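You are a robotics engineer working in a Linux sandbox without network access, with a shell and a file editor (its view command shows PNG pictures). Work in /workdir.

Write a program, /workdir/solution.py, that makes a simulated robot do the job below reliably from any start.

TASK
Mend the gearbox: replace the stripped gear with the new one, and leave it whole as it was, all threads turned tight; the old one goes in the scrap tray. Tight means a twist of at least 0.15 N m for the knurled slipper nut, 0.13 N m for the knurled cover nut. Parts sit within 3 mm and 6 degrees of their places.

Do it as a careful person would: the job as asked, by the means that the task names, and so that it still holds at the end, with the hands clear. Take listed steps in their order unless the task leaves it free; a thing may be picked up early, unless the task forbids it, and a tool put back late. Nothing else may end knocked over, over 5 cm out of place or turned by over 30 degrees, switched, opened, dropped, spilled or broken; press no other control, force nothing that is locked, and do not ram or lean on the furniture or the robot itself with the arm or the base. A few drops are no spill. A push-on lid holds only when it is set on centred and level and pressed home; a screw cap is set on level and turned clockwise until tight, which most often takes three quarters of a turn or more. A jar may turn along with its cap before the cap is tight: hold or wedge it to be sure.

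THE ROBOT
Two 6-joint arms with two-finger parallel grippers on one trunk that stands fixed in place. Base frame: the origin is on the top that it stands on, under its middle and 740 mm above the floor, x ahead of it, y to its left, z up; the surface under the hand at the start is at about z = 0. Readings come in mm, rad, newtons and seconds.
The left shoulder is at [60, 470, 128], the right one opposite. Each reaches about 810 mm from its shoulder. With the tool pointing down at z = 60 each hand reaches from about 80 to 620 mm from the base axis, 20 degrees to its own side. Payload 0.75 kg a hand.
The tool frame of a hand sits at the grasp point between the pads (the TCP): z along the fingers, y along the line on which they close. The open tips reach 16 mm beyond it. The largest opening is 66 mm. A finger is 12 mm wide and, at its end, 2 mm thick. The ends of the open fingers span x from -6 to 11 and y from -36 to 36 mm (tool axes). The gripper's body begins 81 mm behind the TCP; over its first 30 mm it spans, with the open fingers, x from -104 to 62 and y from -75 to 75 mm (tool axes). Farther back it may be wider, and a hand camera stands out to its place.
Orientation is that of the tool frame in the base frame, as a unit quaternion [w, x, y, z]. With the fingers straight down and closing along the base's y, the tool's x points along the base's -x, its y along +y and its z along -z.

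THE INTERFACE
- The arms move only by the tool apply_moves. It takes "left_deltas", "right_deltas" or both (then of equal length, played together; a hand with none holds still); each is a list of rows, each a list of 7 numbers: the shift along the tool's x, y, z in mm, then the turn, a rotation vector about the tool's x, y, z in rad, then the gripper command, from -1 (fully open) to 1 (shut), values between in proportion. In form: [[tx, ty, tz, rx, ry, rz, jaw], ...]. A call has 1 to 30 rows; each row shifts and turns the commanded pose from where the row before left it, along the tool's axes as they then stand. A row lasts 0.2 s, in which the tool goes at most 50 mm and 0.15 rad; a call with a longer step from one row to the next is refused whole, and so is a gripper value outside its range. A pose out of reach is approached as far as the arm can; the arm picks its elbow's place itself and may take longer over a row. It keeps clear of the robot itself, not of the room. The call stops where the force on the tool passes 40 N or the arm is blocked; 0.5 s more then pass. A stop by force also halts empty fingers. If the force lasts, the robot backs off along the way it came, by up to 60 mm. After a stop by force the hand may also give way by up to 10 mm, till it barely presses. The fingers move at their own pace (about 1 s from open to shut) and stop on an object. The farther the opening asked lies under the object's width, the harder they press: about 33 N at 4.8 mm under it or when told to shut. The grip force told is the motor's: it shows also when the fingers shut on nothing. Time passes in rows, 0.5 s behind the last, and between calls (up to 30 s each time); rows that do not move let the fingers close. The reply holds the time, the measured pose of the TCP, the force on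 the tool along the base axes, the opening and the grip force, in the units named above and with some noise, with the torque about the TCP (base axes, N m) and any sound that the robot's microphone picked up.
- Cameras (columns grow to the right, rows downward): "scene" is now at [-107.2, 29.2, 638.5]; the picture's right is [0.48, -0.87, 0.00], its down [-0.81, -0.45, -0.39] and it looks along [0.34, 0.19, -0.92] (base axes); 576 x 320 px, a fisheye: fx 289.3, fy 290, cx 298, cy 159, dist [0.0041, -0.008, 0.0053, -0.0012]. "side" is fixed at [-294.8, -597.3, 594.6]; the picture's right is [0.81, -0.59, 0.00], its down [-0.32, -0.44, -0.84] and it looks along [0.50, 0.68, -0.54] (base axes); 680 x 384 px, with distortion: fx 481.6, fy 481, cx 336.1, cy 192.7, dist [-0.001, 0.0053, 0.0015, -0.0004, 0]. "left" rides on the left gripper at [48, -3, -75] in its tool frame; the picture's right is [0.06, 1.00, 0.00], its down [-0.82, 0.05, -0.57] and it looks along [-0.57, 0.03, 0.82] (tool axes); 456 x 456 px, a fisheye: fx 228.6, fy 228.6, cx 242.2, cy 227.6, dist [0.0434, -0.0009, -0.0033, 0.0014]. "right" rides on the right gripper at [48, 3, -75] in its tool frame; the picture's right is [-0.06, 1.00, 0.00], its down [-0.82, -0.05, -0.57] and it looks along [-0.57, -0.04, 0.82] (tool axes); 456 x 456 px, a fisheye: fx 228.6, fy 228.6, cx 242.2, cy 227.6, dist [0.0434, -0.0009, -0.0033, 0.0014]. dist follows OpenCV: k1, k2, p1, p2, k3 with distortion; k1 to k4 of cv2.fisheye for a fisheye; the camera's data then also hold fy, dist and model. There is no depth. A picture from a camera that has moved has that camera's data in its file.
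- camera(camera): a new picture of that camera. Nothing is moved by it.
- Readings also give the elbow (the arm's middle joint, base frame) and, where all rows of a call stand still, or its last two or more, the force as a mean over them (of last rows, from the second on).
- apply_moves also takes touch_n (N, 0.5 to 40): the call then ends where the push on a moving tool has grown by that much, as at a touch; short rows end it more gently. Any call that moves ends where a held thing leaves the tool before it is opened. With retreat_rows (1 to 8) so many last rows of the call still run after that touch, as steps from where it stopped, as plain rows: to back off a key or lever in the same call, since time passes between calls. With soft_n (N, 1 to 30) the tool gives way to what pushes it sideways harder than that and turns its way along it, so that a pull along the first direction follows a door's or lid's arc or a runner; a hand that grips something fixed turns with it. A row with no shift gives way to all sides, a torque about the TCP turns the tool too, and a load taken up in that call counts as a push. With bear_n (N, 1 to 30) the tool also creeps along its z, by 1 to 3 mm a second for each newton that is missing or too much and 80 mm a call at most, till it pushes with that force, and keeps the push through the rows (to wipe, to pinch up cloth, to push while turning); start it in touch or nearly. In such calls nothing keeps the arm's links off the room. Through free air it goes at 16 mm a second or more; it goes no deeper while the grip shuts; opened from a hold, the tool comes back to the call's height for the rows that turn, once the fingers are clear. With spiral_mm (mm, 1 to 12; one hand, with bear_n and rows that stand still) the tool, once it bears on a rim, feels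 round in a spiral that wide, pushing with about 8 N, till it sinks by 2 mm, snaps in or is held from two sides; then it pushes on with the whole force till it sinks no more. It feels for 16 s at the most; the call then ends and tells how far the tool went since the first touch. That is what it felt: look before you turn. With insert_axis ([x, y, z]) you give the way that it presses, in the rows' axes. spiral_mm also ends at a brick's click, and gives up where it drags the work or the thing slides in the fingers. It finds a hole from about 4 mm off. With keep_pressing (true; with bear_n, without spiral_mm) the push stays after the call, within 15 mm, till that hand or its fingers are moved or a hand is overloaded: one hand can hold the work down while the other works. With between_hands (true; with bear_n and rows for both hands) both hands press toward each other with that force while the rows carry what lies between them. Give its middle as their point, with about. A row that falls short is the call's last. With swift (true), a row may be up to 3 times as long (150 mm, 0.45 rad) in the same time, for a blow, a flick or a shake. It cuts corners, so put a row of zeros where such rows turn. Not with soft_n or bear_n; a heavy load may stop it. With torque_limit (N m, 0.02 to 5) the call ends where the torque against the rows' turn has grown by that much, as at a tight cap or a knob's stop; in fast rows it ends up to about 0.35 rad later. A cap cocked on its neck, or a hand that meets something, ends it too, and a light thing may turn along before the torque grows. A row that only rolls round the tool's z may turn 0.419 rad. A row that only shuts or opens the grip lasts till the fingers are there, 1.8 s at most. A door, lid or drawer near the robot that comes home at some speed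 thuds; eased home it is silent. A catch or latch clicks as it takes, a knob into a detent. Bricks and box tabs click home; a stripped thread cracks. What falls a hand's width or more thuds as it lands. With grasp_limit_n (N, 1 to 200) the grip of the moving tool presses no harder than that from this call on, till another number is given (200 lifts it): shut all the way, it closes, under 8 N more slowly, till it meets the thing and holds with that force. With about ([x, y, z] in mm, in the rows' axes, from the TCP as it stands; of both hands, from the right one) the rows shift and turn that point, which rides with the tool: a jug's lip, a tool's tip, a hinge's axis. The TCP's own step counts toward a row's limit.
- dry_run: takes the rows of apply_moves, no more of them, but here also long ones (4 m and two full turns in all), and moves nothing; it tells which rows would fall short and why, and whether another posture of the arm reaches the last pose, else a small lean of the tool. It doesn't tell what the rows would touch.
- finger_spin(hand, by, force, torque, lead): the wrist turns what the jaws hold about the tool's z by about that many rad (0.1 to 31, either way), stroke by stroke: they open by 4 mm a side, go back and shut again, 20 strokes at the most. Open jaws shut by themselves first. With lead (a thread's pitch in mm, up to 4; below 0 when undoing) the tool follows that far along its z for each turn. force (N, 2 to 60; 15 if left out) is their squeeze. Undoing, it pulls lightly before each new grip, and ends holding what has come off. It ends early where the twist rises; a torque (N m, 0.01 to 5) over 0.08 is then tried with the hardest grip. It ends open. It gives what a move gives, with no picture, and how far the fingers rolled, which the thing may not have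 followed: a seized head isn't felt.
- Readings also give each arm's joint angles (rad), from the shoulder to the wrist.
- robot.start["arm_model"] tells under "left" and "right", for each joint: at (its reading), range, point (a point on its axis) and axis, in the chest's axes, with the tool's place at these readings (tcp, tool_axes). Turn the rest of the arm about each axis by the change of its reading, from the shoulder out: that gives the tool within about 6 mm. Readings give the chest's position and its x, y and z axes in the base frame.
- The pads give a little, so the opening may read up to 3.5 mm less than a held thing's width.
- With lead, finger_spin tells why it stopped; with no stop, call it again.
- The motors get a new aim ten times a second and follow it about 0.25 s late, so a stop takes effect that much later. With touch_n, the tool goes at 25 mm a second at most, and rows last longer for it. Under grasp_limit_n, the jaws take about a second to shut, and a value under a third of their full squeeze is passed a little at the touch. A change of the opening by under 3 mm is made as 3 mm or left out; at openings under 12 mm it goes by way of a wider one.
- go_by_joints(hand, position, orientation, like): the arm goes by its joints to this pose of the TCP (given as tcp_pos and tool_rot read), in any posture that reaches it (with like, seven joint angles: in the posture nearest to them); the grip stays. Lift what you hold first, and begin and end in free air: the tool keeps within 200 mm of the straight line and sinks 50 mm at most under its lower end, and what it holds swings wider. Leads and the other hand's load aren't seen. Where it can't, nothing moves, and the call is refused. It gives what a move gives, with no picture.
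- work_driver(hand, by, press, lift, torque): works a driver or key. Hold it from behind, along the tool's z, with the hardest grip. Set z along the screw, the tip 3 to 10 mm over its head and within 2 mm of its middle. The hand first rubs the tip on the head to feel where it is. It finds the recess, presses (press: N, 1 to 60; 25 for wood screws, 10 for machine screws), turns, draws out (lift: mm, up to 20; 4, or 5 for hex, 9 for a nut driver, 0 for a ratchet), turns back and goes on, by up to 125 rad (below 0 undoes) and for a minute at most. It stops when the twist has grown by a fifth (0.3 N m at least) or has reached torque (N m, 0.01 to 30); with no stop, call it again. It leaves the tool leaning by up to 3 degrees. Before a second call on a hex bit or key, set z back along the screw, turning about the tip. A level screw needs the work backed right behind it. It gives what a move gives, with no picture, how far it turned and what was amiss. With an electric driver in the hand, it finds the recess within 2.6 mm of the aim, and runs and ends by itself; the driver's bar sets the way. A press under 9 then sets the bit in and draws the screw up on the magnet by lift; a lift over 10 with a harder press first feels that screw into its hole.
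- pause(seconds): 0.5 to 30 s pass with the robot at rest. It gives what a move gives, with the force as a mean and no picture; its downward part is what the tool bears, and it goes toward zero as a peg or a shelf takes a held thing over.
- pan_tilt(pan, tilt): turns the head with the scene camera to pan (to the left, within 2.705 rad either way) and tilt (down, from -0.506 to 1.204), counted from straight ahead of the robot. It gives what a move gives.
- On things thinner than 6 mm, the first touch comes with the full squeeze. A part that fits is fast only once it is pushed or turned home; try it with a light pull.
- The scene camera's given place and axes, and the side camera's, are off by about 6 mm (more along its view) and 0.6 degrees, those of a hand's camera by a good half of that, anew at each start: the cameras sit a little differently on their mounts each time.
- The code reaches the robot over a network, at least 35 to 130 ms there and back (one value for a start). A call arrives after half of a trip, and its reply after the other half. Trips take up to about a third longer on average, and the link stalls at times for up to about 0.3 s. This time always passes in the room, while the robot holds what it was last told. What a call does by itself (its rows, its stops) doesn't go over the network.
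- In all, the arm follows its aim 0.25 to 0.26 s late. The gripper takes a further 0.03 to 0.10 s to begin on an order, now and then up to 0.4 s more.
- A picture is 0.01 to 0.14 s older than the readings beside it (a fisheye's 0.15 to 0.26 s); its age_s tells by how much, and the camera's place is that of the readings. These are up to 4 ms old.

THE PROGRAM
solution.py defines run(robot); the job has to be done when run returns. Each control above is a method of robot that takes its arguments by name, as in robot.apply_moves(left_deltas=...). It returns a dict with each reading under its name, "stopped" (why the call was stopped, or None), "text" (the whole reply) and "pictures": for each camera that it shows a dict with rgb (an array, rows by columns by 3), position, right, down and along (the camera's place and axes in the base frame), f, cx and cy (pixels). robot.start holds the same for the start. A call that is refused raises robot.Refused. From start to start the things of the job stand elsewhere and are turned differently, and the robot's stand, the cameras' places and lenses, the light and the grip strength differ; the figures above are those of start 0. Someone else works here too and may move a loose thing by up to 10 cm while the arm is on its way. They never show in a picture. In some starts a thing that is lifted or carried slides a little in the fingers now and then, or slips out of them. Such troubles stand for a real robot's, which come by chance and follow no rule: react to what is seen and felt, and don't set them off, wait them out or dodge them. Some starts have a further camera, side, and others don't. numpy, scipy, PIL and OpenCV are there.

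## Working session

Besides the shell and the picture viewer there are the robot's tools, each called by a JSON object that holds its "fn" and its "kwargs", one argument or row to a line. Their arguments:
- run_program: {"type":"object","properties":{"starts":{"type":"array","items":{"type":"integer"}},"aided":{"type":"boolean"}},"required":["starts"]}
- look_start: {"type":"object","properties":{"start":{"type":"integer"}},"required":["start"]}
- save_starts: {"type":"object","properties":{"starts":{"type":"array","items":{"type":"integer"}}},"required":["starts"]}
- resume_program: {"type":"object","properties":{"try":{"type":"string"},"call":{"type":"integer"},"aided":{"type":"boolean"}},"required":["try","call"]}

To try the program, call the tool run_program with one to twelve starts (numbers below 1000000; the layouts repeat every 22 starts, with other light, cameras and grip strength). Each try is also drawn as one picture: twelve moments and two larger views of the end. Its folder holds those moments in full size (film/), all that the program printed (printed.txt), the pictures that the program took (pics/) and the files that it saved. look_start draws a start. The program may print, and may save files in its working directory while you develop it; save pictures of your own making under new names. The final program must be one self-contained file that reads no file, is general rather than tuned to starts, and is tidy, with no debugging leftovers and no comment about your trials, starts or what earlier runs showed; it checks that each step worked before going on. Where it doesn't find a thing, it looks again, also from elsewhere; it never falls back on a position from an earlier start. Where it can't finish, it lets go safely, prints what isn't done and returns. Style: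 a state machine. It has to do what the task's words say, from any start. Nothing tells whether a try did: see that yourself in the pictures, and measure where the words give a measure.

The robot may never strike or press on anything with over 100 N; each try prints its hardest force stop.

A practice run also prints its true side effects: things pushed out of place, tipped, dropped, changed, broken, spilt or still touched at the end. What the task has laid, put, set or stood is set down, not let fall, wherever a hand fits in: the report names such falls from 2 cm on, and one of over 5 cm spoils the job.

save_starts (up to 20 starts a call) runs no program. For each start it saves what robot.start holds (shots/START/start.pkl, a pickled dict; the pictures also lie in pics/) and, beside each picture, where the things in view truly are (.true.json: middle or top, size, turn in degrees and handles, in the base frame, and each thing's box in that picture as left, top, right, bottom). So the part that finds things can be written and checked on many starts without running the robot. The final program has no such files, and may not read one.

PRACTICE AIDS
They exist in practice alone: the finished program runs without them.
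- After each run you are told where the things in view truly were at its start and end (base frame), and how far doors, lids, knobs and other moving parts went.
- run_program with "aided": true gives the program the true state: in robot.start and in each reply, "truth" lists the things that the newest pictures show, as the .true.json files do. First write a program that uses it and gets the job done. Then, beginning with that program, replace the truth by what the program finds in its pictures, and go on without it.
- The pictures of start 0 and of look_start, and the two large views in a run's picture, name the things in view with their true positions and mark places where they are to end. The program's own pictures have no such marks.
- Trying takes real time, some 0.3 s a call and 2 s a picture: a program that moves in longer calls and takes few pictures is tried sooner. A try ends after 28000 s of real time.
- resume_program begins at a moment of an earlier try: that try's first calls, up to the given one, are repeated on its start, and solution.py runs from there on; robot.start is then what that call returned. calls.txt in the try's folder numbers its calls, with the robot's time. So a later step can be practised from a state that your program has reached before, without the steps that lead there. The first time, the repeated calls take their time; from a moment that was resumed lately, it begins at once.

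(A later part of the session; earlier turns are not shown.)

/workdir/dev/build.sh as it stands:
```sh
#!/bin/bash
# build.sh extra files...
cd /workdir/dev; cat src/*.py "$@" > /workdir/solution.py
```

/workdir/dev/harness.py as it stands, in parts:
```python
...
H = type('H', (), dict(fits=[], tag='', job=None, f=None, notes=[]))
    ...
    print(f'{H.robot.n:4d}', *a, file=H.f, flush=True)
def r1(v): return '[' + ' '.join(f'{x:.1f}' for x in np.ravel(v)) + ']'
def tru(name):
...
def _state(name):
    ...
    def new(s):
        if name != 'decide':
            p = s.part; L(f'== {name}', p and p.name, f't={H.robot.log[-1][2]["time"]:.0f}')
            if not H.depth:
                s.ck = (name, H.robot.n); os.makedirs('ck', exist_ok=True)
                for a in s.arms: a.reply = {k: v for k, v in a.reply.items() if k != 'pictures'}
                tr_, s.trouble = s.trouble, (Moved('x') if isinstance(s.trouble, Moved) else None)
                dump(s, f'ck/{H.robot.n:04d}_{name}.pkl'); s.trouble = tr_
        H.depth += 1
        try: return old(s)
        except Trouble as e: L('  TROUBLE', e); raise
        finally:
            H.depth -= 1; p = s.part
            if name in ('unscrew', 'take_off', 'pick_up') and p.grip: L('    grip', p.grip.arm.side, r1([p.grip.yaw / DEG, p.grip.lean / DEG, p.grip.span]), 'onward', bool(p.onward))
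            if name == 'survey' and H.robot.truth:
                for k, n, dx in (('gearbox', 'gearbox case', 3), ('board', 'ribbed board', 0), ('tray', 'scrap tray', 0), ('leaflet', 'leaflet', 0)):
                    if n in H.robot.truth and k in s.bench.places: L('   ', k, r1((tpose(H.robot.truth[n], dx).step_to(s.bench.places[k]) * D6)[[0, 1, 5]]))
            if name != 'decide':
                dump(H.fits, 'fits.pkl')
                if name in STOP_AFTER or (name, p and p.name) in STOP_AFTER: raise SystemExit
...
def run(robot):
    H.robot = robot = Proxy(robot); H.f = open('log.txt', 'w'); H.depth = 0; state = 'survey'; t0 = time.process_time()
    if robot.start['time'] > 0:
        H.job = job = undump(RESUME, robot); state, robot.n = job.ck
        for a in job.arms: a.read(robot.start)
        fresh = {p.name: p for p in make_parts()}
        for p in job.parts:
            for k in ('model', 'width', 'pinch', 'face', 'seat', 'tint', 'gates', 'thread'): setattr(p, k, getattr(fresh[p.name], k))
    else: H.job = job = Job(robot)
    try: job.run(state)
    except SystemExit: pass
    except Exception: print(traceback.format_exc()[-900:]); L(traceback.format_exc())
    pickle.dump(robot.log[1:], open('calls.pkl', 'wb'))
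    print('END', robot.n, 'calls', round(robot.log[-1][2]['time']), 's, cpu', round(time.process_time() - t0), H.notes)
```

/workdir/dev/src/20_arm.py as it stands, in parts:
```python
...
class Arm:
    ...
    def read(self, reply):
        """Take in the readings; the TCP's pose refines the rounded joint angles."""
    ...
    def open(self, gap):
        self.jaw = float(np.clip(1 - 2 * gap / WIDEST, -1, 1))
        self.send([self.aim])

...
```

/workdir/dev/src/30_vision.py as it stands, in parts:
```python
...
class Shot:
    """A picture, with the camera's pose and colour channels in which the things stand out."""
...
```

{"fn": "run_program", "kwargs": {
  "starts": [21,0,13,9],
  "aided": true
}}

```text
start 21: the program crashed; ended at 15 s after 6 calls; force stops 0; side effects: none; picture: runs/031_start21/film.png
truly, at the start (base frame, mm): gearbox case middle [206.0, 8.0, 65.0], turned -52.0 degrees; new gear middle [174.0, 315.0, 12.0], turned -87.0 degrees; clutch cover middle [219.0, -9.0, 102.0], turned -52.0 degrees; knurled cover nut middle [242.0, -38.0, 105.0], turned -52.0 degrees; scrap tray top [156.0, -211.0, 4.0], turned -112.0 degrees; leaflet middle [431.0, 18.0, 133.0], turned -88.0 degrees; scrap tray middle [156.0, -211.0, 14.0], turned -112.0 degrees; ribbed board middle [177.0, 267.0, 7.0], turned -87.0 degrees
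truly, at the end (base frame, mm): gearbox case middle [206.0, 8.0, 65.0], turned -52.0 degrees; new gear middle [174.0, 315.0, 12.0], turned -87.0 degrees; clutch cover middle [219.0, -9.0, 102.0], turned -52.0 degrees; knurled cover nut middle [242.0, -38.0, 105.0], turned -52.0 degrees; scrap tray top [156.0, -211.0, 4.0], turned -112.0 degrees; sensor plug middle [285.0, 535.0, 6.0], turned 90.0 degrees; ribbed board middle [177.0, 267.0, 7.0], turned -87.0 degrees; sensor plug middle [285.0, 577.0, 6.0], turned 90.0 degrees; sensor lead middle [388.0, 556.0, 3.0]; scrap tray middle [156.0, -211.0, 14.0], turned -112.0 degrees; blue phase plug middle [282.0, 621.0, 6.0], turned 90.0 degrees; blue phase plug middle [282.0, 663.0, 6.0], turned 90.0 degrees; blue phase lead middle [388.0, 642.0, 3.0]; leaflet middle [431.0, 18.0, 133.0], turned -88.0 degrees
Traceback (most recent call last):
  File "solution.py", line 1798, in run
    try: job.run(state)
         ~~~~~~~^^^^^^^
  File "solution.py", line 1166, in run
    state = getattr(self, state)()
  File "solution.py", line 1775, in new
    try: return old(s)
                ~~~^^^
  File "solution.py", line 1380, in survey
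    fingers.append((arm.look(), arm.gap))
                    ~~~~~~~~^^
  File "solution.py", line 1728, in new
    try: r = old(s, *a, **k)
             ~~~^^^^^^^^^^^^
  File "solution.py", line 350, in look
    self.read(self.robot.camera(camera=self.side))
    ~~~~~~~~~^^^^^^^^^^^^^^^^^^^^^^^^^^^^^^^^^^^^^
  File "solution.py", line 211, in read
    w, x, y, z = reply[self.side + '_tool_rot']
                 ~~~~~^^^^^^^^^^^^^^^^^^^^^^^^^
KeyError: 'left_tool_rot'

Traceback (most recent call last):
  File "solution.py", line 1802, in run
    print('END', robot.n, 'calls', round(robot.log[-1][2]['time']), 's, cpu', round(time.process_time() - t0), H.notes)
                                         ~~~~~~~~~~~~~~~~^^^^^^^^
KeyError: 'time'

start 0: the program crashed; ended at 15 s after 6 calls; force stops 0; side effects: none; picture: runs/031_start0/film.png
truly, at the start (base frame, mm): gearbox case middle [175.0, 26.0, 65.0], turned -102.0 degrees; new gear middle [114.0, 275.0, 12.0], turned -89.0 degrees; clutch cover middle [170.0, 5.0, 102.0], turned -102.0 degrees; knurled cover nut middle [163.0, -32.0, 105.0], turned -102.0 degrees; scrap tray top [100.0, -227.0, 4.0], turned -106.0 degrees; leaflet middle [379.0, 0.0, 133.0], turned -91.0 degrees; ribbed board middle [115.0, 227.0, 7.0], turned -89.0 degrees; scrap tray middle [100.0, -227.0, 14.0], turned -106.0 degrees; sensor plug middle [234.0, 485.0, 6.0], turned 90.0 degrees; sensor lead middle [338.0, 506.0, 3.0]
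truly, at the end (base frame, mm): gearbox case middle [175.0, 26.0, 65.0], turned -102.0 degrees; new gear middle [114.0, 275.0, 12.0], turned -89.0 degrees; clutch cover middle [170.0, 5.0, 102.0], turned -102.0 degrees; knurled cover nut middle [163.0, -32.0, 105.0], turned -102.0 degrees; scrap tray top [100.0, -227.0, 4.0], turned -106.0 degrees; sensor plug middle [234.0, 485.0, 6.0], turned 90.0 degrees; sensor lead middle [338.0, 506.0, 3.0]; sensor plug middle [234.0, 527.0, 6.0], turned 90.0 degrees; blue phase plug middle [232.0, 571.0, 6.0], turned 90.0 degrees; blue phase lead middle [338.0, 593.0, 3.0]; blue phase plug middle [232.0, 613.0, 6.0], turned 90.0 degrees; scrap tray middle [100.0, -227.0, 14.0], turned -106.0 degrees; ribbed board middle [115.0, 227.0, 7.0], turned -89.0 degrees; leaflet middle [379.0, 0.0, 133.0], turned -91.0 degrees
Traceback (most recent call last):
  File "solution.py", line 1798, in run
    try: job.run(state)
         ~~~~~~~^^^^^^^
  File "solution.py", line 1166, in run
    state = getattr(self, state)()
  File "solution.py", line 1775, in new
    try: return old(s)
                ~~~^^^
  File "solution.py", line 1380, in survey
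    fingers.append((arm.look(), arm.gap))
                    ~~~~~~~~^^
  File "solution.py", line 1728, in new
    try: r = old(s, *a, **k)
             ~~~^^^^^^^^^^^^
  File "solution.py", line 350, in look
    self.read(self.robot.camera(camera=self.side))
    ~~~~~~~~~^^^^^^^^^^^^^^^^^^^^^^^^^^^^^^^^^^^^^
  File "solution.py", line 211, in read
    w, x, y, z = reply[self.side + '_tool_rot']
                 ~~~~~^^^^^^^^^^^^^^^^^^^^^^^^^
KeyError: 'left_tool_rot'

Traceback (most recent call last):
  File "solution.py", line 1802, in run
    print('END', robot.n, 'calls', round(robot.log[-1][2]['time']), 's, cpu', round(time.process_time() - t0), H.notes)
                                         ~~~~~~~~~~~~~~~~^^^^^^^^
KeyError: 'time'

start 13: the program crashed; ended at 15 s after 6 calls; force stops 0; side effects: none; picture: runs/031_start13/film.png
truly, at the start (base frame, mm): gearbox case middle [427.0, -59.0, 65.0], turned 117.0 degrees; new gear middle [411.0, -364.0, 12.0], turned 95.0 degrees; clutch cover middle [417.0, -39.0, 102.0], turned 117.0 degrees; knurled cover nut middle [401.0, -6.0, 105.0], turned 117.0 degrees; scrap tray top [436.0, 178.0, 4.0], turned 120.0 degrees; leaflet middle [176.0, -67.0, 133.0], turned 94.0 degrees; scrap tray middle [436.0, 178.0, 14.0], turned 120.0 degrees; ribbed board middle [406.0, -316.0, 7.0], turned 95.0 degrees
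truly, at the end (base frame, mm): gearbox case middle [427.0, -59.0, 65.0], turned 117.0 degrees; new gear middle [411.0, -364.0, 12.0], turned 95.0 degrees; clutch cover middle [417.0, -39.0, 102.0], turned 117.0 degrees; knurled cover nut middle [401.0, -6.0, 105.0], turned 117.0 degrees; scrap tray top [436.0, 178.0, 4.0], turned 120.0 degrees; ribbed board middle [406.0, -316.0, 7.0], turned 95.0 degrees; sensor plug middle [265.0, -585.0, 6.0], turned -90.0 degrees; sensor plug middle [265.0, -627.0, 6.0], turned -90.0 degrees; scrap tray middle [436.0, 178.0, 14.0], turned 120.0 degrees; sensor lead middle [161.0, -606.0, 3.0]; leaflet middle [176.0, -67.0, 133.0], turned 94.0 degrees; blue phase plug middle [268.0, -671.0, 6.0], turned -90.0 degrees; blue phase plug middle [268.0, -713.0, 6.0], turned -90.0 degrees; blue phase lead middle [162.0, -692.0, 3.0]
Traceback (most recent call last):
  File "solution.py", line 1798, in run
    try: job.run(state)
         ~~~~~~~^^^^^^^
  File "solution.py", line 1166, in run
    state = getattr(self, state)()
  File "solution.py", line 1775, in new
    try: return old(s)
                ~~~^^^
  File "solution.py", line 1380, in survey
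    fingers.append((arm.look(), arm.gap))
                    ~~~~~~~~^^
  File "solution.py", line 1728, in new
    try: r = old(s, *a, **k)
             ~~~^^^^^^^^^^^^
  File "solution.py", line 350, in look
    self.read(self.robot.camera(camera=self.side))
    ~~~~~~~~~^^^^^^^^^^^^^^^^^^^^^^^^^^^^^^^^^^^^^
  File "solution.py", line 211, in read
    w, x, y, z = reply[self.side + '_tool_rot']
                 ~~~~~^^^^^^^^^^^^^^^^^^^^^^^^^
KeyError: 'left_tool_rot'

Traceback (most recent call last):
  File "solution.py", line 1802, in run
    print('END', robot.n, 'calls', round(robot.log[-1][2]['time']), 's, cpu', round(time.process_time() - t0), H.notes)
                                         ~~~~~~~~~~~~~~~~^^^^^^^^
KeyError: 'time'

start 9: the program crashed; ended at 15 s after 6 calls; force stops 0; side effects: none; picture: runs/031_start9/film.png
truly, at the start (base frame, mm): gearbox case middle [146.0, 24.0, 65.0], turned -115.0 degrees; new gear middle [163.0, 321.0, 12.0], turned -92.0 degrees; clutch cover middle [137.0, 4.0, 102.0], turned -115.0 degrees; knurled cover nut middle [121.0, -29.0, 105.0], turned -115.0 degrees; scrap tray top [109.0, -202.0, 4.0], turned -104.0 degrees; leaflet middle [412.0, 59.0, 133.0], turned -98.0 degrees; scrap tray middle [109.0, -202.0, 14.0], turned -104.0 degrees; ribbed board middle [162.0, 273.0, 7.0], turned -92.0 degrees
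truly, at the end (base frame, mm): gearbox case middle [146.0, 24.0, 65.0], turned -115.0 degrees; new gear middle [163.0, 321.0, 12.0], turned -92.0 degrees; clutch cover middle [137.0, 4.0, 102.0], turned -115.0 degrees; knurled cover nut middle [121.0, -29.0, 105.0], turned -115.0 degrees; scrap tray top [109.0, -202.0, 4.0], turned -104.0 degrees; sensor plug middle [285.0, 535.0, 6.0], turned 90.0 degrees; ribbed board middle [162.0, 273.0, 7.0], turned -92.0 degrees; sensor plug middle [285.0, 577.0, 6.0], turned 90.0 degrees; sensor lead middle [388.0, 556.0, 3.0]; blue phase plug middle [282.0, 621.0, 6.0], turned 90.0 degrees; scrap tray middle [109.0, -202.0, 14.0], turned -104.0 degrees; blue phase plug middle [282.0, 663.0, 6.0], turned 90.0 degrees; blue phase lead middle [388.0, 642.0, 3.0]; leaflet middle [412.0, 59.0, 133.0], turned -98.0 degrees
Traceback (most recent call last):
  File "solution.py", line 1798, in run
    try: job.run(state)
         ~~~~~~~^^^^^^^
  File "solution.py", line 1166, in run
    state = getattr(self, state)()
  File "solution.py", line 1775, in new
    try: return old(s)
                ~~~^^^
  File "solution.py", line 1380, in survey
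    fingers.append((arm.look(), arm.gap))
                    ~~~~~~~~^^
  File "solution.py", line 1728, in new
    try: r = old(s, *a, **k)
             ~~~^^^^^^^^^^^^
  File "solution.py", line 350, in look
    self.read(self.robot.camera(camera=self.side))
    ~~~~~~~~~^^^^^^^^^^^^^^^^^^^^^^^^^^^^^^^^^^^^^
  File "solution.py", line 211, in read
    w, x, y, z = reply[self.side + '_tool_rot']
                 ~~~~~^^^^^^^^^^^^^^^^^^^^^^^^^
KeyError: 'left_tool_rot'

Traceback (most recent call last):
  File "solution.py", line 1802, in run
    print('END', robot.n, 'calls', round(robot.log[-1][2]['time']), 's, cpu', round(time.process_time() - t0), H.notes)
                                         ~~~~~~~~~~~~~~~~^^^^^^^^
KeyError: 'time'
```

```bash
cd /workdir/dev; python - <<'E'
def sub(fn, a, b):
    s = open(fn).read(); assert s.count(a) >= 1, (fn, a); open(fn, 'w').write(s.replace(a, b))
sub('src/20_arm.py', """        self.read(self.robot.camera(camera=self.side))
        shot = Shot(self.reply['pictures'][self.side])
""", """        shot = Shot(self.robot.camera(camera=self.side)['pictures'][self.side])
""")
sub('harness.py', """H.robot.log[-1][2]["time"]""", "now()")
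sub('harness.py', "robot.log[-1][2]['time']", "now()")
sub('harness.py', "def r1(v)", "def now(): return next(r['time'] for _, _, r in H.robot.log[::-1] if 'time' in r)\ndef r1(v)")
sub('harness.py', "print(traceback.format_exc()[-900:])", "print(traceback.format_exc()[-400:])")
E
./build.sh devlib.py harness.py
```

```text
(no output)
```

{"fn": "run_program", "kwargs": {
  "starts": [21,0,13],
  "aided": true
}}

```text
start 21: the program ran to its end; ended at 1629 s after 771 calls; force stops 0; side effects: none; picture: runs/032_start21/film.png
truly, at the start (base frame, mm): gearbox case middle [206.0, 8.0, 65.0], turned -52.0 degrees; new gear middle [174.0, 315.0, 12.0], turned -87.0 degrees; clutch cover middle [219.0, -9.0, 102.0], turned -52.0 degrees; knurled cover nut middle [242.0, -38.0, 105.0], turned -52.0 degrees; scrap tray top [156.0, -211.0, 4.0], turned -112.0 degrees; leaflet middle [431.0, 18.0, 133.0], turned -88.0 degrees; scrap tray middle [156.0, -211.0, 14.0], turned -112.0 degrees; ribbed board middle [177.0, 267.0, 7.0], turned -87.0 degrees
truly, at the end (base frame, mm): gearbox case middle [208.0, 12.0, 65.0], turned -49.0 degrees; new gear middle [210.0, 10.0, 80.0], turned -83.0 degrees; friction disc middle [210.0, 10.0, 88.0], turned -71.0 degrees; pressure plate middle [210.0, 10.0, 95.0], turned -62.0 degrees; slipper spring middle [210.0, 10.0, 107.0], turned -54.0 degrees; spring collar middle [210.0, 9.0, 117.0], turned -74.0 degrees; clutch cover middle [278.0, 115.0, 36.0], turned 86.0 degrees; knurled slipper nut middle [210.0, 10.0, 126.0], turned 176.0 degrees; knurled cover nut middle [222.0, 128.0, 7.0], turned 57.0 degrees; stripped gear middle [158.0, -211.0, 10.0], turned 51.0 degrees; scrap tray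 top [156.0, -211.0, 4.0], turned -112.0 degrees; sensor plug middle [285.0, 535.0, 6.0], turned 90.0 degrees; ribbed board middle [177.0, 267.0, 7.0], turned -87.0 degrees; sensor plug middle [285.0, 577.0, 6.0], turned 90.0 degrees; sensor lead middle [388.0, 556.0, 3.0]; scrap tray middle [156.0, -211.0, 14.0], turned -112.0 degrees
set down (stripped gear): it is not where it was
pick up (new gear): it is not where it was
pick up (new gear): it is not where it was
put on (cover): it sits askew in the fingers
put on (cover): it sits askew in the fingers
put on (cover): it sits askew in the fingers
put on (cover): it sits askew in the fingers
put on (cover): it sits askew in the fingers
Not done: the cover nut is not tight.
Not done: the cover is not in place.
END 771 calls 1629 s, cpu 26 ['slipper nut twist 0.24']

start 0: the program ran to its end; ended at 1680 s after 829 calls; force stops 0; side effects: none; picture: runs/032_start0/film.png
truly, at the start (base frame, mm): gearbox case middle [175.0, 26.0, 65.0], turned -102.0 degrees; new gear middle [114.0, 275.0, 12.0], turned -89.0 degrees; clutch cover middle [170.0, 5.0, 102.0], turned -102.0 degrees; knurled cover nut middle [163.0, -32.0, 105.0], turned -102.0 degrees; scrap tray top [100.0, -227.0, 4.0], turned -106.0 degrees; leaflet middle [379.0, 0.0, 133.0], turned -91.0 degrees; ribbed board middle [115.0, 227.0, 7.0], turned -89.0 degrees; scrap tray middle [100.0, -227.0, 14.0], turned -106.0 degrees; sensor plug middle [234.0, 485.0, 6.0], turned 90.0 degrees; sensor lead middle [338.0, 506.0, 3.0]
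truly, at the end (base frame, mm): gearbox case middle [174.0, 26.0, 65.0], turned -102.0 degrees; new gear middle [174.0, 24.0, 80.0], turned -102.0 degrees; friction disc middle [174.0, 23.0, 88.0], turned -102.0 degrees; pressure plate middle [173.0, 24.0, 96.0], turned -102.0 degrees; slipper spring middle [250.0, 139.0, 7.0], turned 88.0 degrees; spring collar middle [136.0, 352.0, 4.0], turned -72.0 degrees; clutch cover middle [239.0, 256.0, 36.0], turned -107.0 degrees; knurled slipper nut middle [208.0, 154.0, 6.0], turned -158.0 degrees; knurled cover nut middle [195.0, -124.0, 7.0], turned 174.0 degrees; stripped gear middle [101.0, -225.0, 10.0], turned -145.0 degrees; scrap tray top [102.0, -222.0, 4.0], turned -106.0 degrees; sensor plug middle [234.0, 485.0, 6.0], turned 90.0 degrees; sensor lead middle [338.0, 506.0, 3.0]; sensor plug middle [234.0, 527.0, 6.0], turned 90.0 degrees; blue phase plug middle [232.0, 571.0, 6.0], turned 90.0 degrees; blue phase lead middle [338.0, 593.0, 3.0]
unscrew (cover nut): the gearbox is not where it was
unscrew (cover nut): the gearbox is not where it was
unscrew (cover nut): the gearbox is not where it was
set down (stripped gear): the tray is not where it was
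set down (stripped gear): it is not where it was
find (stripped gear): it is nowhere to be seen
put on (pressure plate): it sticks on the shaft
pick up (pressure plate): stopped in row 7 (left hand): the held thing left the tool; the commanded pose is now the measured one
pick up (spring): it is not where it was
find (spring): it is nowhere to be seen
find (spring): it is nowhere to be seen
find (spring): it is nowhere to be seen
find (spring): it is nowhere to be seen
find (spring): it is nowhere to be seen
Not done: the cover nut is not tight.
Not done: the cover is not in place.
Not done: the slipper nut is not tight.
Not done: the collar is not in place.
Not done: the spring is not in place.
END 829 calls 1680 s, cpu 63 []

start 13: the program ran to its end; ended at 1184 s after 645 calls; force stops 0; side effects: none; picture: runs/032_start13/film.png
truly, at the start (base frame, mm): gearbox case middle [427.0, -59.0, 65.0], turned 117.0 degrees; new gear middle [411.0, -364.0, 12.0], turned 95.0 degrees; clutch cover middle [417.0, -39.0, 102.0], turned 117.0 degrees; knurled cover nut middle [401.0, -6.0, 105.0], turned 117.0 degrees; scrap tray top [436.0, 178.0, 4.0], turned 120.0 degrees; leaflet middle [176.0, -67.0, 133.0], turned 94.0 degrees; scrap tray middle [436.0, 178.0, 14.0], turned 120.0 degrees; ribbed board middle [406.0, -316.0, 7.0], turned 95.0 degrees
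truly, at the end (base frame, mm): gearbox case middle [415.0, -61.0, 65.0], turned 125.0 degrees; new gear middle [411.0, -364.0, 12.0], turned 95.0 degrees; friction disc middle [516.0, -294.0, 2.0], turned -9.0 degrees; pressure plate middle [295.0, -341.0, 6.0], turned -1.0 degrees; slipper spring middle [308.0, -169.0, 7.0], turned 81.0 degrees; clutch cover middle [507.0, -194.0, 36.0], turned 123.0 degrees; knurled slipper nut middle [308.0, -112.0, 6.0], turned 88.0 degrees; knurled cover nut middle [349.0, -154.0, 7.0], turned 119.0 degrees; stripped gear middle [436.0, 178.0, 10.0], turned 141.0 degrees; scrap tray top [437.0, 178.0, 4.0], turned 120.0 degrees; ribbed board middle [406.0, -316.0, 7.0], turned 95.0 degrees; sensor plug middle [265.0, -585.0, 6.0], turned -90.0 degrees; sensor plug middle [265.0, -627.0, 6.0], turned -90.0 degrees; scrap tray middle [437.0, 178.0, 14.0], turned 120.0 degrees; sensor lead middle [161.0, -606.0, 3.0]; blue phase plug middle [268.0, -671.0, 6.0], turned -90.0 degrees
set down (stripped gear): it is not where it was
pick up (new gear): it is not where it was
pick up (new gear): it is not where it was
pick up (new gear): it is not where it was
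pick up (new gear): it is not where it was
pick up (new gear): it is not where it was
Not done: the cover nut is not tight.
Not done: the cover is not in place.
Not done: the slipper nut is not tight.
Not done: the collar is not in place.
Not done: the spring is not in place.
Not done: the pressure plate is not in place.
Not done: the friction disc is not in place.
Not done: the new gear is not in place.
END 645 calls 1184 s, cpu 24 []
```

```bash
cd /workdir/runs/032_start21; cut -c1-150 log.txt | head -230
```

```text
   0 == survey None t=0
  10     view left 51/51 [-0.1 0.0 0.1 2.0 0.6 0.8]
  12     view left 67/86 48/48 [-0.6 -0.0 0.1 2.1 1.2 -0.7]
  14     view left 131/193 [-0.2 0.5 -0.3 2.3 1.4 1.7]
  16     view left 144/189 27/29 [-0.5 0.3 -0.1 2.3 1.2 1.7]
  18     view left 155/189 32/32 30/30 [-0.5 0.4 -0.2 2.3 1.3 1.7]
  20     view left 127/186 [-0.5 0.4 -0.3 2.3 1.3 1.7]
  22     view left 98/128 43/52 [-0.4 0.3 -0.1 2.3 1.1 1.7]
  24     view left 136/187 52/52 [-0.5 0.3 -0.1 2.3 1.1 1.7]
  31     view right 51/87 50/52 [0.2 -1.2 1.0 -1.8 -2.1 -4.3]
  33     view right 28/39 45/48 [0.3 -0.4 0.2 -2.2 -1.8 -4.0]
  35     view right 146/182 [1.0 0.3 -0.6 -2.2 -0.9 -3.0]
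  37     view right 100/165 48/52 [1.0 0.2 -0.5 -2.3 -1.1 -3.0]
  39     view right 131/179 31/31 [1.0 0.3 -0.5 -2.3 -1.1 -2.9]
  41     view right 154/191 [1.0 0.4 -0.6 -2.3 -1.2 -2.9]
  43     view right 101/150 [1.1 0.4 -0.5 -2.5 -1.2 -2.8]
  45     view right 156/186 49/52 [1.1 0.3 -0.5 -2.4 -1.3 -2.8]
  45     refine 0.39 ['[-1.5 0.2 -0.1 2.4 1.4 1.6]', '[1.1 0.2 -0.3 -2.2 -1.4 -2.8]']
  45     refine 0.39 ['[-1.5 0.2 -0.0 2.4 1.4 1.6]', '[1.1 0.2 -0.3 -2.2 -1.5 -2.8]']
  45     gearbox [1.2 0.1 0.9]
  45     board [-2.0 -0.9 0.4]
  45     tray [4.4 -0.7 -179.7]
  45     leaflet [4.3 -2.9 0.3]
  45 == find new gear t=94
  49       tint new gear [256.  245.5 229. ] 0.011
  49 == unscrew cover nut t=103
  52     box 42/44 [-0.7 0.7 -0.1] z0.0 T[206, 8] y-52 t0 
  54     box 27/37 [-0.5 -0.3 0.3] z-0.0 T[206, 8] y-52 t0 
  60     grasp miss [0.0 0.2 -3.3 0.6 0.0 -0.4] gap 18.8 31.9
  62     turn 5.40 rise 0.86 twist -0.04 gap 18.4 grip 32.4 [-1.3, 4.8, 0.2] 
  66     box 24/34 [-0.3 0.4 -0.0] z-0.0 T[206, 8] y-52 t0 
  72     grasp miss [0.1 0.1 -1.1 0.1 0.1 0.2] gap 19.2 17.6
  74     turn 5.41 rise 1.72 twist 0.02 gap 18.8 grip 17.1 [1.5, -3.6, 2.7] 
  78     box 27/32 [1.6 1.2 1.1] z-0.0 T[207, 10] y-51 t0
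  80     grasp miss [-0.2 0.5 2.0 -0.1 -0.1 0.1] gap 18.8 16.8
  82     turn 5.40 rise 2.58 twist -0.03 gap 18.8 grip 17.3 [1.4, -5.1, 0.7] 
  86     box 30/36 [-0.2 0.1 0.1] z-0.0 T[207, 10] y-51 t0
  89     grasp miss [0.6 0.1 0.2 -0.1 -0.0 0.1] gap 19.2 17.5
  91     turn 5.40 rise 3.44 twist -0.05 gap 18.8 grip 17.6 [-2.3, 5.3, -4.9] 
  92     press -7.0 -> -0.0  [1.7, -5.0, -8.8]
  96     box 30/36 [0.4 0.3 0.4] z-0.0 T[207, 11] y-50 t0
  99     grasp miss [0.7 -0.2 -0.7 -0.2 -0.1 -0.3] gap 19.2 17.4
 101     turn 5.40 rise 4.30 twist -0.03 gap 18.8 grip 18.6 [-2.5, 10.9, -1.4] 
 102     press -7.0 -> -0.4  [-1.8, 9.7, -5.8]
 106     box 33/35 [-0.4 -0.0 0.2] z-0.0 T[207, 11] y-50 t0
 108     grasp miss [0.8 -0.2 0.6 -0.1 -0.0 -0.2] gap 19.2 17.3
 110     turn 5.40 rise 5.16 twist -0.01 gap 18.8 grip 16.4 [-3.3, 8.1, 0.4] 
 111     press -7.0 -> 0.0  [4.5, -11.9, 3.9]
 115     box 32/35 [0.3 -0.0 -0.0] z0.0 T[207, 11] y-50 t0
 121     grasp miss [0.3 0.7 1.2 0.3 -0.0 0.0] gap 19.2 18.8
 123     turn 5.40 rise 6.02 twist -0.02 gap 19.2 grip 18.2 [-2.1, 7.5, -0.7] 
 124     press -7.0 -> -0.0  [-0.8, 1.0, -5.0]
 128     box 28/36 [0.6 1.1 0.1] z-0.0 T[208, 11] y-50 t0
 131     grasp miss [0.3 0.0 0.9 0.0 -0.1 0.1] gap 19.2 17.6
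 133     turn 5.40 rise 6.50 twist -0.03 gap 18.8 grip 16.8 [3.5, -11.8, 7.0] 
 134     press -7.0 -> -3.2  [-0.8, 2.6, -2.0]
 138     box 27/35 [-0.1 -0.4 0.3] z0.0 T[208, 11] y-50 t0
 140     grasp miss [1.6 -0.4 -0.3 -0.1 -0.1 0.1] gap 18.8 17.5
 142     turn 5.40 rise 6.50 twist -0.01 gap 18.8 grip 18.4 [1.5, -5.2, 0.5] 
 143     press -7.0 -> -5.9  [0.8, 0.2, -2.1]
 146     held 34/36 [-0.4 -0.0 -0.0] [-2.9 -0.0 4.0] tilt 0.8 gap 18.4 foot 147.5  T[245, -33] y165 t1 z[147.0, 161.0]
 146     grip left [135.7 0.0 5.4] onward True
 146 == set_down cover nut t=360
 148     held 33/36 [0.2 0.1 -0.1] [-2.7 0.0 3.8] tilt 0.7 gap 18.4 foot 29.6  T[223, 126] y57 t1 z[29.0, 43.0]
 150     press 6.0 -> 3.3 foot 0.2 off [-25.5 160.3] [-1.6, 4.1, 0.8]
 151     press 6.0 -> -0.1 foot 0.3 off [-25.4 160.1] [-2.4, 4.9, 10.8]
 154       tint cover nut [ 20.5  56.5 118.5] 0.007
 154     loose 45/46 [0.2 0.0 0.0] [221.4 126.9 0.0] T[222, 128] y57 t0 z[0.0, 13.0]
 154 == take_off cover t=376
 157     box 66/81 [1.0 -0.2 -0.1] z0.1 T[208, 11] y-50 t0
 159     box 63/74 [0.2 -0.7 -0.3] z0.0 T[208, 11] y-50 t0
 163     grasp miss [-0.5 0.4 -1.0 -0.2 -0.2 -0.0] gap 32.0 32.0
 165     held 14/50 [0.0 0.0 0.0] [-0.9 0.4 51.0] tilt 0.9 gap 32.0 foot 142.3 ASKEW T[223, -5] y-53 t0 z[143.0, 215.0]
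 165     grip left [-90.0 0.0 0.0] onward True
 165 == set_down cover t=398
 167     held 26/50 [2.4 -0.2 0.2] [1.5 0.2 51.2] tilt 1.3 gap 32.0 foot 27.6 ASKEW T[278, 114] y79 t1 z[27.0, 100.0]
 169     press 6.0 -> 5.9 foot 0.1 off [64.9 91.8] [-2.4, 3.9, -1.1]
 170     press 6.0 -> 0.4 foot -0.3 off [64.7 91.4] [-2.0, 1.2, 4.8]
 173     loose 44/58 [0.3 -0.1 -2.4] [275.9 99.1 0.0] T[278, 117] y83 t0 z[0.0, 72.0]
 173 == unscrew slipper nut t=414
 177     box 78/108 [-0.8 1.1 0.0] z-0.2 T[208, 11] y-50 t0
 179     box 73/99 [0.0 0.4 -0.0] z-0.2 T[208, 11] y-50 t0
 182     grasp miss [-0.2 0.1 1.5 -0.0 -0.0 -0.0] gap 21.6 32.0
 184     turn 5.40 rise 1.07 twist -0.00 gap 21.6 grip 32.3 [-0.1, 1.3, -0.5] 
 188     box 64/91 [-0.1 -0.2 0.1] z-0.3 T[208, 11] y-50 t0
 193     grasp miss [-0.1 0.4 0.1 0.0 0.0 -0.1] gap 22.0 17.4
 195     turn 5.41 rise 2.15 twist -0.05 gap 22.0 grip 16.9 [-1.0, 6.8, 0.2] 
 199     box 64/87 [-0.0 0.0 -0.0] z-0.3 T[208, 11] y-50 t0
 205     grasp miss [1.0 -0.9 1.4 -0.2 -0.2 -0.1] gap 21.6 17.4
 207     turn 5.40 rise 3.22 twist 0.02 gap 21.6 grip 17.8 [-1.2, 6.3, 0.2] 
 211     box 54/80 54/80 [-0.3 -0.2 0.1] z-0.2 T[208, 11] y-50 t0
 214     grasp miss [0.4 0.2 0.6 0.2 -0.1 0.0] gap 22.0 19.2
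 216     turn 5.40 rise 4.30 twist -0.01 gap 21.6 grip 17.0 [3.2, -10.5, 5.0] 
 217     press -7.0 -> -0.0  [2.9, -11.7, -3.7]
 221     box 58/81 [0.0 -0.0 0.0] z-0.2 T[208, 11] y-50 t0
 226     grasp miss [0.8 0.3 1.0 -0.0 -0.2 -0.1] gap 22.0 17.4
 228     turn 5.40 rise 5.37 twist 0.01 gap 21.6 grip 16.7 [0.1, 1.0, 1.2] 
 229     press -7.0 -> -0.0  [4.6, -12.5, 0.1]
 233     box 55/81 55/81 [0.1 -0.1 0.1] z-0.2 T[208, 11] y-50 t0
 235     grasp miss [-0.2 0.8 0.3 0.1 0.0 0.1] gap 22.0 18.6
 237     turn 5.40 rise 6.45 twist -0.00 gap 22.0 grip 18.4 [-0.4, 1.4, 0.0] 
 238     press -7.0 -> -0.0  [0.8, -1.1, -6.2]
 242     box 63/83 [-0.1 0.3 -0.1] z-0.2 T[208, 11] y-50 t0
 248     grasp miss [1.2 -0.3 -0.3 0.1 -0.1 0.1] gap 22.0 17.4
 250     turn 5.40 rise 7.52 twist -0.05 gap 22.0 grip 17.3 [2.6, -6.6, 3.2] 
 251     press -7.0 -> -0.1  [3.2, -10.0, -5.7]
 255     box 59/81 [0.3 -0.0 0.0] z-0.2 T[208, 11] y-50 t0
 261     grasp miss [-0.6 1.3 -0.4 0.5 0.1 -0.0] gap 21.6 17.2
 263     turn 5.40 rise 7.88 twist 0.04 gap 21.6 grip 17.4 [0.9, -5.4, -0.1] 
 264     press -7.0 -> -8.8  [0.3, -3.9, 0.0]
 267     held 31/36 [0.8 0.1 0.0] [-1.7 0.1 3.0] tilt 0.8 gap 21.2 foot 143.2  T[207, 11] y-114 t1 z[143.0, 155.0]
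 267     grip left [131.8 0.0 5.4] onward True
 267 == set_down slipper nut t=651
 270     held 34/36 [0.2 -0.2 -0.2] [-1.5 -0.1 2.8] tilt 1.7 gap 21.2 foot 28.9  T[165, 143] y91 t1 z[28.0, 40.0]
 272     press 6.0 -> 6.8 foot 0.6 off [-43.9 132.4] [-1.2, 1.4, -2.2]
 273     press 6.0 -> 0.6 foot -0.0 off [-44.1 132.2] [-2.2, 6.4, 8.8]
 276       tint slipper nut [182.5  19.5  11.5] 0.085
 276     loose 46/46 [0.6 -0.3 0.0] [166.6 141.0 0.0] T[167, 144] y91 t0 z[0.0, 11.0]
 276 == take_off collar t=668
 279     box 81/112 [1.6 -0.8 -0.1] z-0.1 T[208, 11] y-50 t0
 281     box 76/105 [-0.1 0.1 0.2] z-0.1 T[208, 11] y-50 t0
 284     grasp miss [0.2 0.3 1.3 0.1 -0.0 0.0] gap 18.8 31.7
 286     held 30/34 [0.1 0.1 -0.1] [-0.9 -0.3 2.7] tilt 0.4 gap 18.8 foot 140.8  T[210, 9] y-52 t0 z[141.0, 148.0]
 286     grip left [0.0 0.0 0.0] onward True
 286 == set_down collar t=682
 288     held 23/34 [0.3 0.2 -0.1] [-0.6 -0.1 2.6] tilt 0.5 gap 18.8 foot 27.5  T[281, 212] y-83 t0 z[28.0, 35.0]
 290     press 6.0 -> 4.5 foot -0.3 off [64.5 200.6] [-2.8, 4.1, 0.3]
 291     press 6.0 -> 0.1 foot -0.3 off [64.3 200.5] [-4.3, 7.5, 9.8]
 294       tint collar [107.5  65.    8. ] 0.101
 294     loose 43/46 [0.3 0.1 0.0] [276.2 208.9 0.0] T[277, 209] y-83 t0 z[0.0, 7.0]
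 294 == take_off spring t=697
 297     box 74/113 74/113 [-0.0 -0.2 -0.1] z-0.2 T[208, 11] y-50 t0
 299     box 73/103 [0.4 0.4 0.2] z-0.2 T[208, 11] y-50 t0
 304     grasp miss [0.3 -0.6 -0.9 -0.3 0.1 -0.1] gap 13.6 32.2
 306     held 26/28 [0.8 -0.2 -0.0] [0.4 -0.1 3.0] tilt 0.7 gap 13.6 foot 144.3  T[209, 8] y-49 t0 z[144.0, 158.0]
 306     grip left [0.0 0.0 0.0] onward True
 306 == set_down spring t=716
 308     held 18/28 [-0.3 0.1 0.0] [0.2 0.1 3.1] tilt 0.5 gap 13.6 foot 27.1  T[265, 247] y-18 t1 z[27.0, 40.0]
 310     press 6.0 -> 5.6 foot 0.3 off [49.9 246.8] [-1.1, 2.1, -0.1]
 311     press 6.0 -> 0.8 foot -0.5 off [50.2 245.9] [-0.3, 0.5, 8.7]
 314       tint spring [ 39. 114.  40.] 0.038
 314     loose 31/42 [0.3 0.1 0.0] [262.3 254.5 0.0] T[264, 255] y-17 t0 z[0.0, 13.0]
 314 == take_off pressure plate t=731
 317     box 76/113 76/113 [-0.5 -0.0 -0.4] z-0.1 T[208, 11] y-50 t0
 319     box 69/100 69/100 [0.6 -0.4 0.3] z-0.2 T[208, 11] y-50 t0
 321     grasp miss [-1.2 0.4 -0.3 -0.1 0.2 -0.1] gap 18.8 32.5
 323     held 45/49 [0.5 -0.7 0.3] [-1.6 0.0 6.0] tilt 1.1 gap 18.8 foot 139.4  T[209, 11] y-53 t0 z[140.0, 151.0]
 323     grip left [0.0 0.0 0.0] onward True
 323 == set_down pressure plate t=747
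 325     held 43/49 [0.1 0.1 0.2] [-1.5 0.1 6.2] tilt 0.4 gap 18.8 foot 25.6  T[307, 281] y-117 t1 z[26.0, 38.0]
 327     press 6.0 -> 5.6 foot 0.1 off [93.9 269.9] [1.2, -1.5, -0.9]
 328     press 6.0 -> 1.1 foot -1.0 off [93.6 270.5] [-3.3, 2.3, 13.6]
 331       tint pressure plate [192.5 175.5 165. ] 0.03
 331     loose 52/66 [0.2 0.6 0.0] [305.8 279.2 0.0] T[308, 279] y-117 t0 z[0.0, 11.0]
 331 == take_off friction disc t=762
 334     box 93/125 [-0.3 0.3 -0.1] z-0.2 T[208, 11] y-50 t0
 336     box 72/107 72/107 [0.3 -0.3 0.2] z-0.2 T[208, 11] y-50 t0
 343     grasp miss [0.5 -0.8 -0.3 -0.5 -0.3 0.0] gap 39.6 32.1
 345     held 42/45 [0.0 -0.2 0.3] [-0.0 -0.1 -0.6] tilt 1.2 gap 39.6 foot 140.8  T[210, 10] y-53 t0 z[141.0, 145.0]
 345     grip left [0.0 0.0 0.0] onward True
 345 == set_down friction disc t=785
 347     held 46/46 [-0.1 0.1 0.1] [-0.1 0.0 -0.5] tilt 1.1 gap 39.2 foot 25.6  T[280, 336] y-53 t1 z[26.0, 31.0]
 349     press 6.0 -> 5.7 foot 0.4 off [62.6 328.4] [0.7, 1.4, -2.2]
 350     press 6.0 -> 0.3 foot 0.1 off [62.7 328.2] [-3.2, 1.4, 13.8]
 353       tint friction disc [219.   91.5  52.5] 0.008
 353     loose 54/54 [-0.8 -0.4 0.0] [273.8 335.9 0.0] T[276, 336] y-52 t0 z[0.0, 4.0]
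 353 == take_off stripped gear t=801
 357     box 92/125 [-0.5 -0.1 -0.2] z-0.1 T[208, 11] y-50 t0
 359     box 68/102 68/102 [0.9 0.1 0.4] z-0.1 T[208, 11] y-50 t0
 361     grasp miss [-0.3 -0.4 0.5 -0.2 0.1 -0.0] gap 54.4 31.6
 363     held 25/50 [0.4 -0.4 0.2] [-0.6 0.2 3.7] tilt 0.9 gap 54.4 foot 141.9  T[209, 8] y-51 t0 z[142.0, 155.0]
 363     grip right [15.0 0.0 0.0] onward False
 363 == set_down stripped gear t=822
 365     held 31/50 [0.0 0.0 -0.0] [-0.5 0.2 3.7] tilt 0.7 gap 54.4 foot 62.1  T[159, -213] y51 t0 z[62.0, 74.0]
 365     tray 37/38 [1.0 0.8 -0.2]
 368     press 6.0 -> 5.3 foot 7.1 off [-50.2 -219.4] [-2.0, -5.1, -0.2]
 369     press 6.0 -> 3.1 foot 3.9 off [-50.6 -220.1] [-1.8, -4.8, 4.8]
 370     press 6.0 -> 0.2 foot 3.8 off [-50.4 -219.9] [-2.4, -6.6, 15.4]
 373     ! sight_loose it is not where it was [(26, 58)]
 373   TROUBLE it is not where it was
 373 == recover stripped gear t=841
 375 == find stripped gear t=849
 378       tint stripped gear [208.5 177.5 115.5] 0.012
 384       tint stripped gear [200. 168. 107.] 0.006
 384 == pick_up new gear t=865
 388       tint new gear [242.  227.  207.5] 0.021
 388     loose 33/58 [0.2 -0.3 0.0] [171.9 313.7 6.0] T[174, 315] y-87 t0 z[6.0, 18.0]
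 390     ! sight_loose it is not where it was [(31, 58)]
 390   TROUBLE it is not where it was
 390     grip left [0.0 0.0 0.0] onward False
 390 == recover new gear t=877
 393 == find new gear t=886
 396       tint new gear [256. 256. 244.] 0.005
 396 == pick_up new gear t=889
 399       tint new gear [252.5 236.5 217. ] 0.02
 399     loose 40/58 [0.6 -1.5 0.0] [171.9 313.6 6.0] T[174, 315] y-87 t0 z[6.0, 18.0]
 401     ! sight_loose it is not where it was [(31, 58)]
 401   TROUBLE it is not where it was
 401     grip left [0.0 0.0 0.0] onward False
 401 == recover new gear t=896
 404 == find new gear t=904
 407       tint new gear [256.  253.5 235.5] 0.007
 407 == pick_up new gear t=907
 410       tint new gear [245.5 230.  213. ] 0.018
 410     loose 44/58 [0.6 -1.1 0.0] [171.9 314.0 6.0] T[174, 315] y-87 t0 z[6.0, 18.0]
 412       tint new gear [235.  218.5 195.5] 0.028
 412     loose 34/58 [-0.2 -0.6 0.0] [171.8 313.5 6.0] T[174, 315] y-87 t0 z[6.0, 18.0]
 414     grasp miss [0.5 0.4 0.2 -0.1 -0.2 0.3] gap 54.0 32.3
 416     held 27/49 [-0.9 0.8 0.2] [-1.9 0.1 3.4] tilt 2.2 gap 54.0 foot 26.8  T[176, 315] y-87 t0 z[27.0, 39.0]
 416     grip left [0.0 0.0 0.0] onward False
 416 == put_on new gear t=921
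 418     held 35/50 [-0.5 0.0 0.3] [-2.4 0.1 3.8] tilt 2.7 gap 54.0 foot 136.9  T[211, 9] y-82 t1 z[136.0, 149.0]
 418     box 73/81 [-0.7 0.3 -0.2] z0.0 T[208, 11] y-50 t0
 420     held 36/50 [-0.1 0.0 0.3] [-2.5 0.2 4.1] tilt 1.9 gap 54.0 foot 138.4  T[210, 11] y-82 t1 z[139.0, 152.0]
 420     box 72/81 [-0.0 -0.3 -0.1] z-0.0 T[208, 11] y-50 t0
 428     press 7.0 -> 5.6 foot 128.3 off [0.7 -0.5] [-2.4, 8.5, -3.7]
 429     press 7.0 -> 5.9 foot 122.4 off [1.2 -0.4] [-2.4, 8.5, -3.3]
 435     press 7.0 -> 7.0 foot 81.6 off [0.2 -0.1] [-2.9, 8.0, -3.4]
 436     press 7.0 -> 4.8 foot 76.8 off [0.2 -0.2] [1.1, -2.6, 1.1]
 437     press 5.8 -> 2.4 foot 74.4 off [0.1 -0.2] [-2.3, 8.3, -2.2]
 438     press 3.4 -> 0.1 foot 74.3 off [0.0 -0.2] [-2.7, 6.3, 1.9]
 441     box 77/115 77/115 [0.0 -0.0 0.0] z-0.3 T[208, 11] y-50 t0
 441       tint new gear [254.  248.  231.5] 0.007
 441     rise 21/40 15/39 13/38 14/39 -0.5 T[210, 9] y-83 t0 z[74.0, 86.0]
 441 == pick_up friction disc t=961
 444       tint friction disc [230.5 101.   59.5] 0.024
 444     loose 54/54 [-0.1 0.3 0.0] [273.8 336.2 0.0] T[276, 336] y-52 t0 z[0.0, 4.0]
 446       tint friction disc [188.5  73.   40. ] 0.021
 446     loose 54/54 [0.1 -0.4 0.0] [273.9 335.8 0.0] T[276, 336] y-52 t0 z[0.0, 4.0]
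 450     grasp miss [0.6 -0.9 -0.1 -0.2 -0.0 -0.3] gap 39.2 31.9
```

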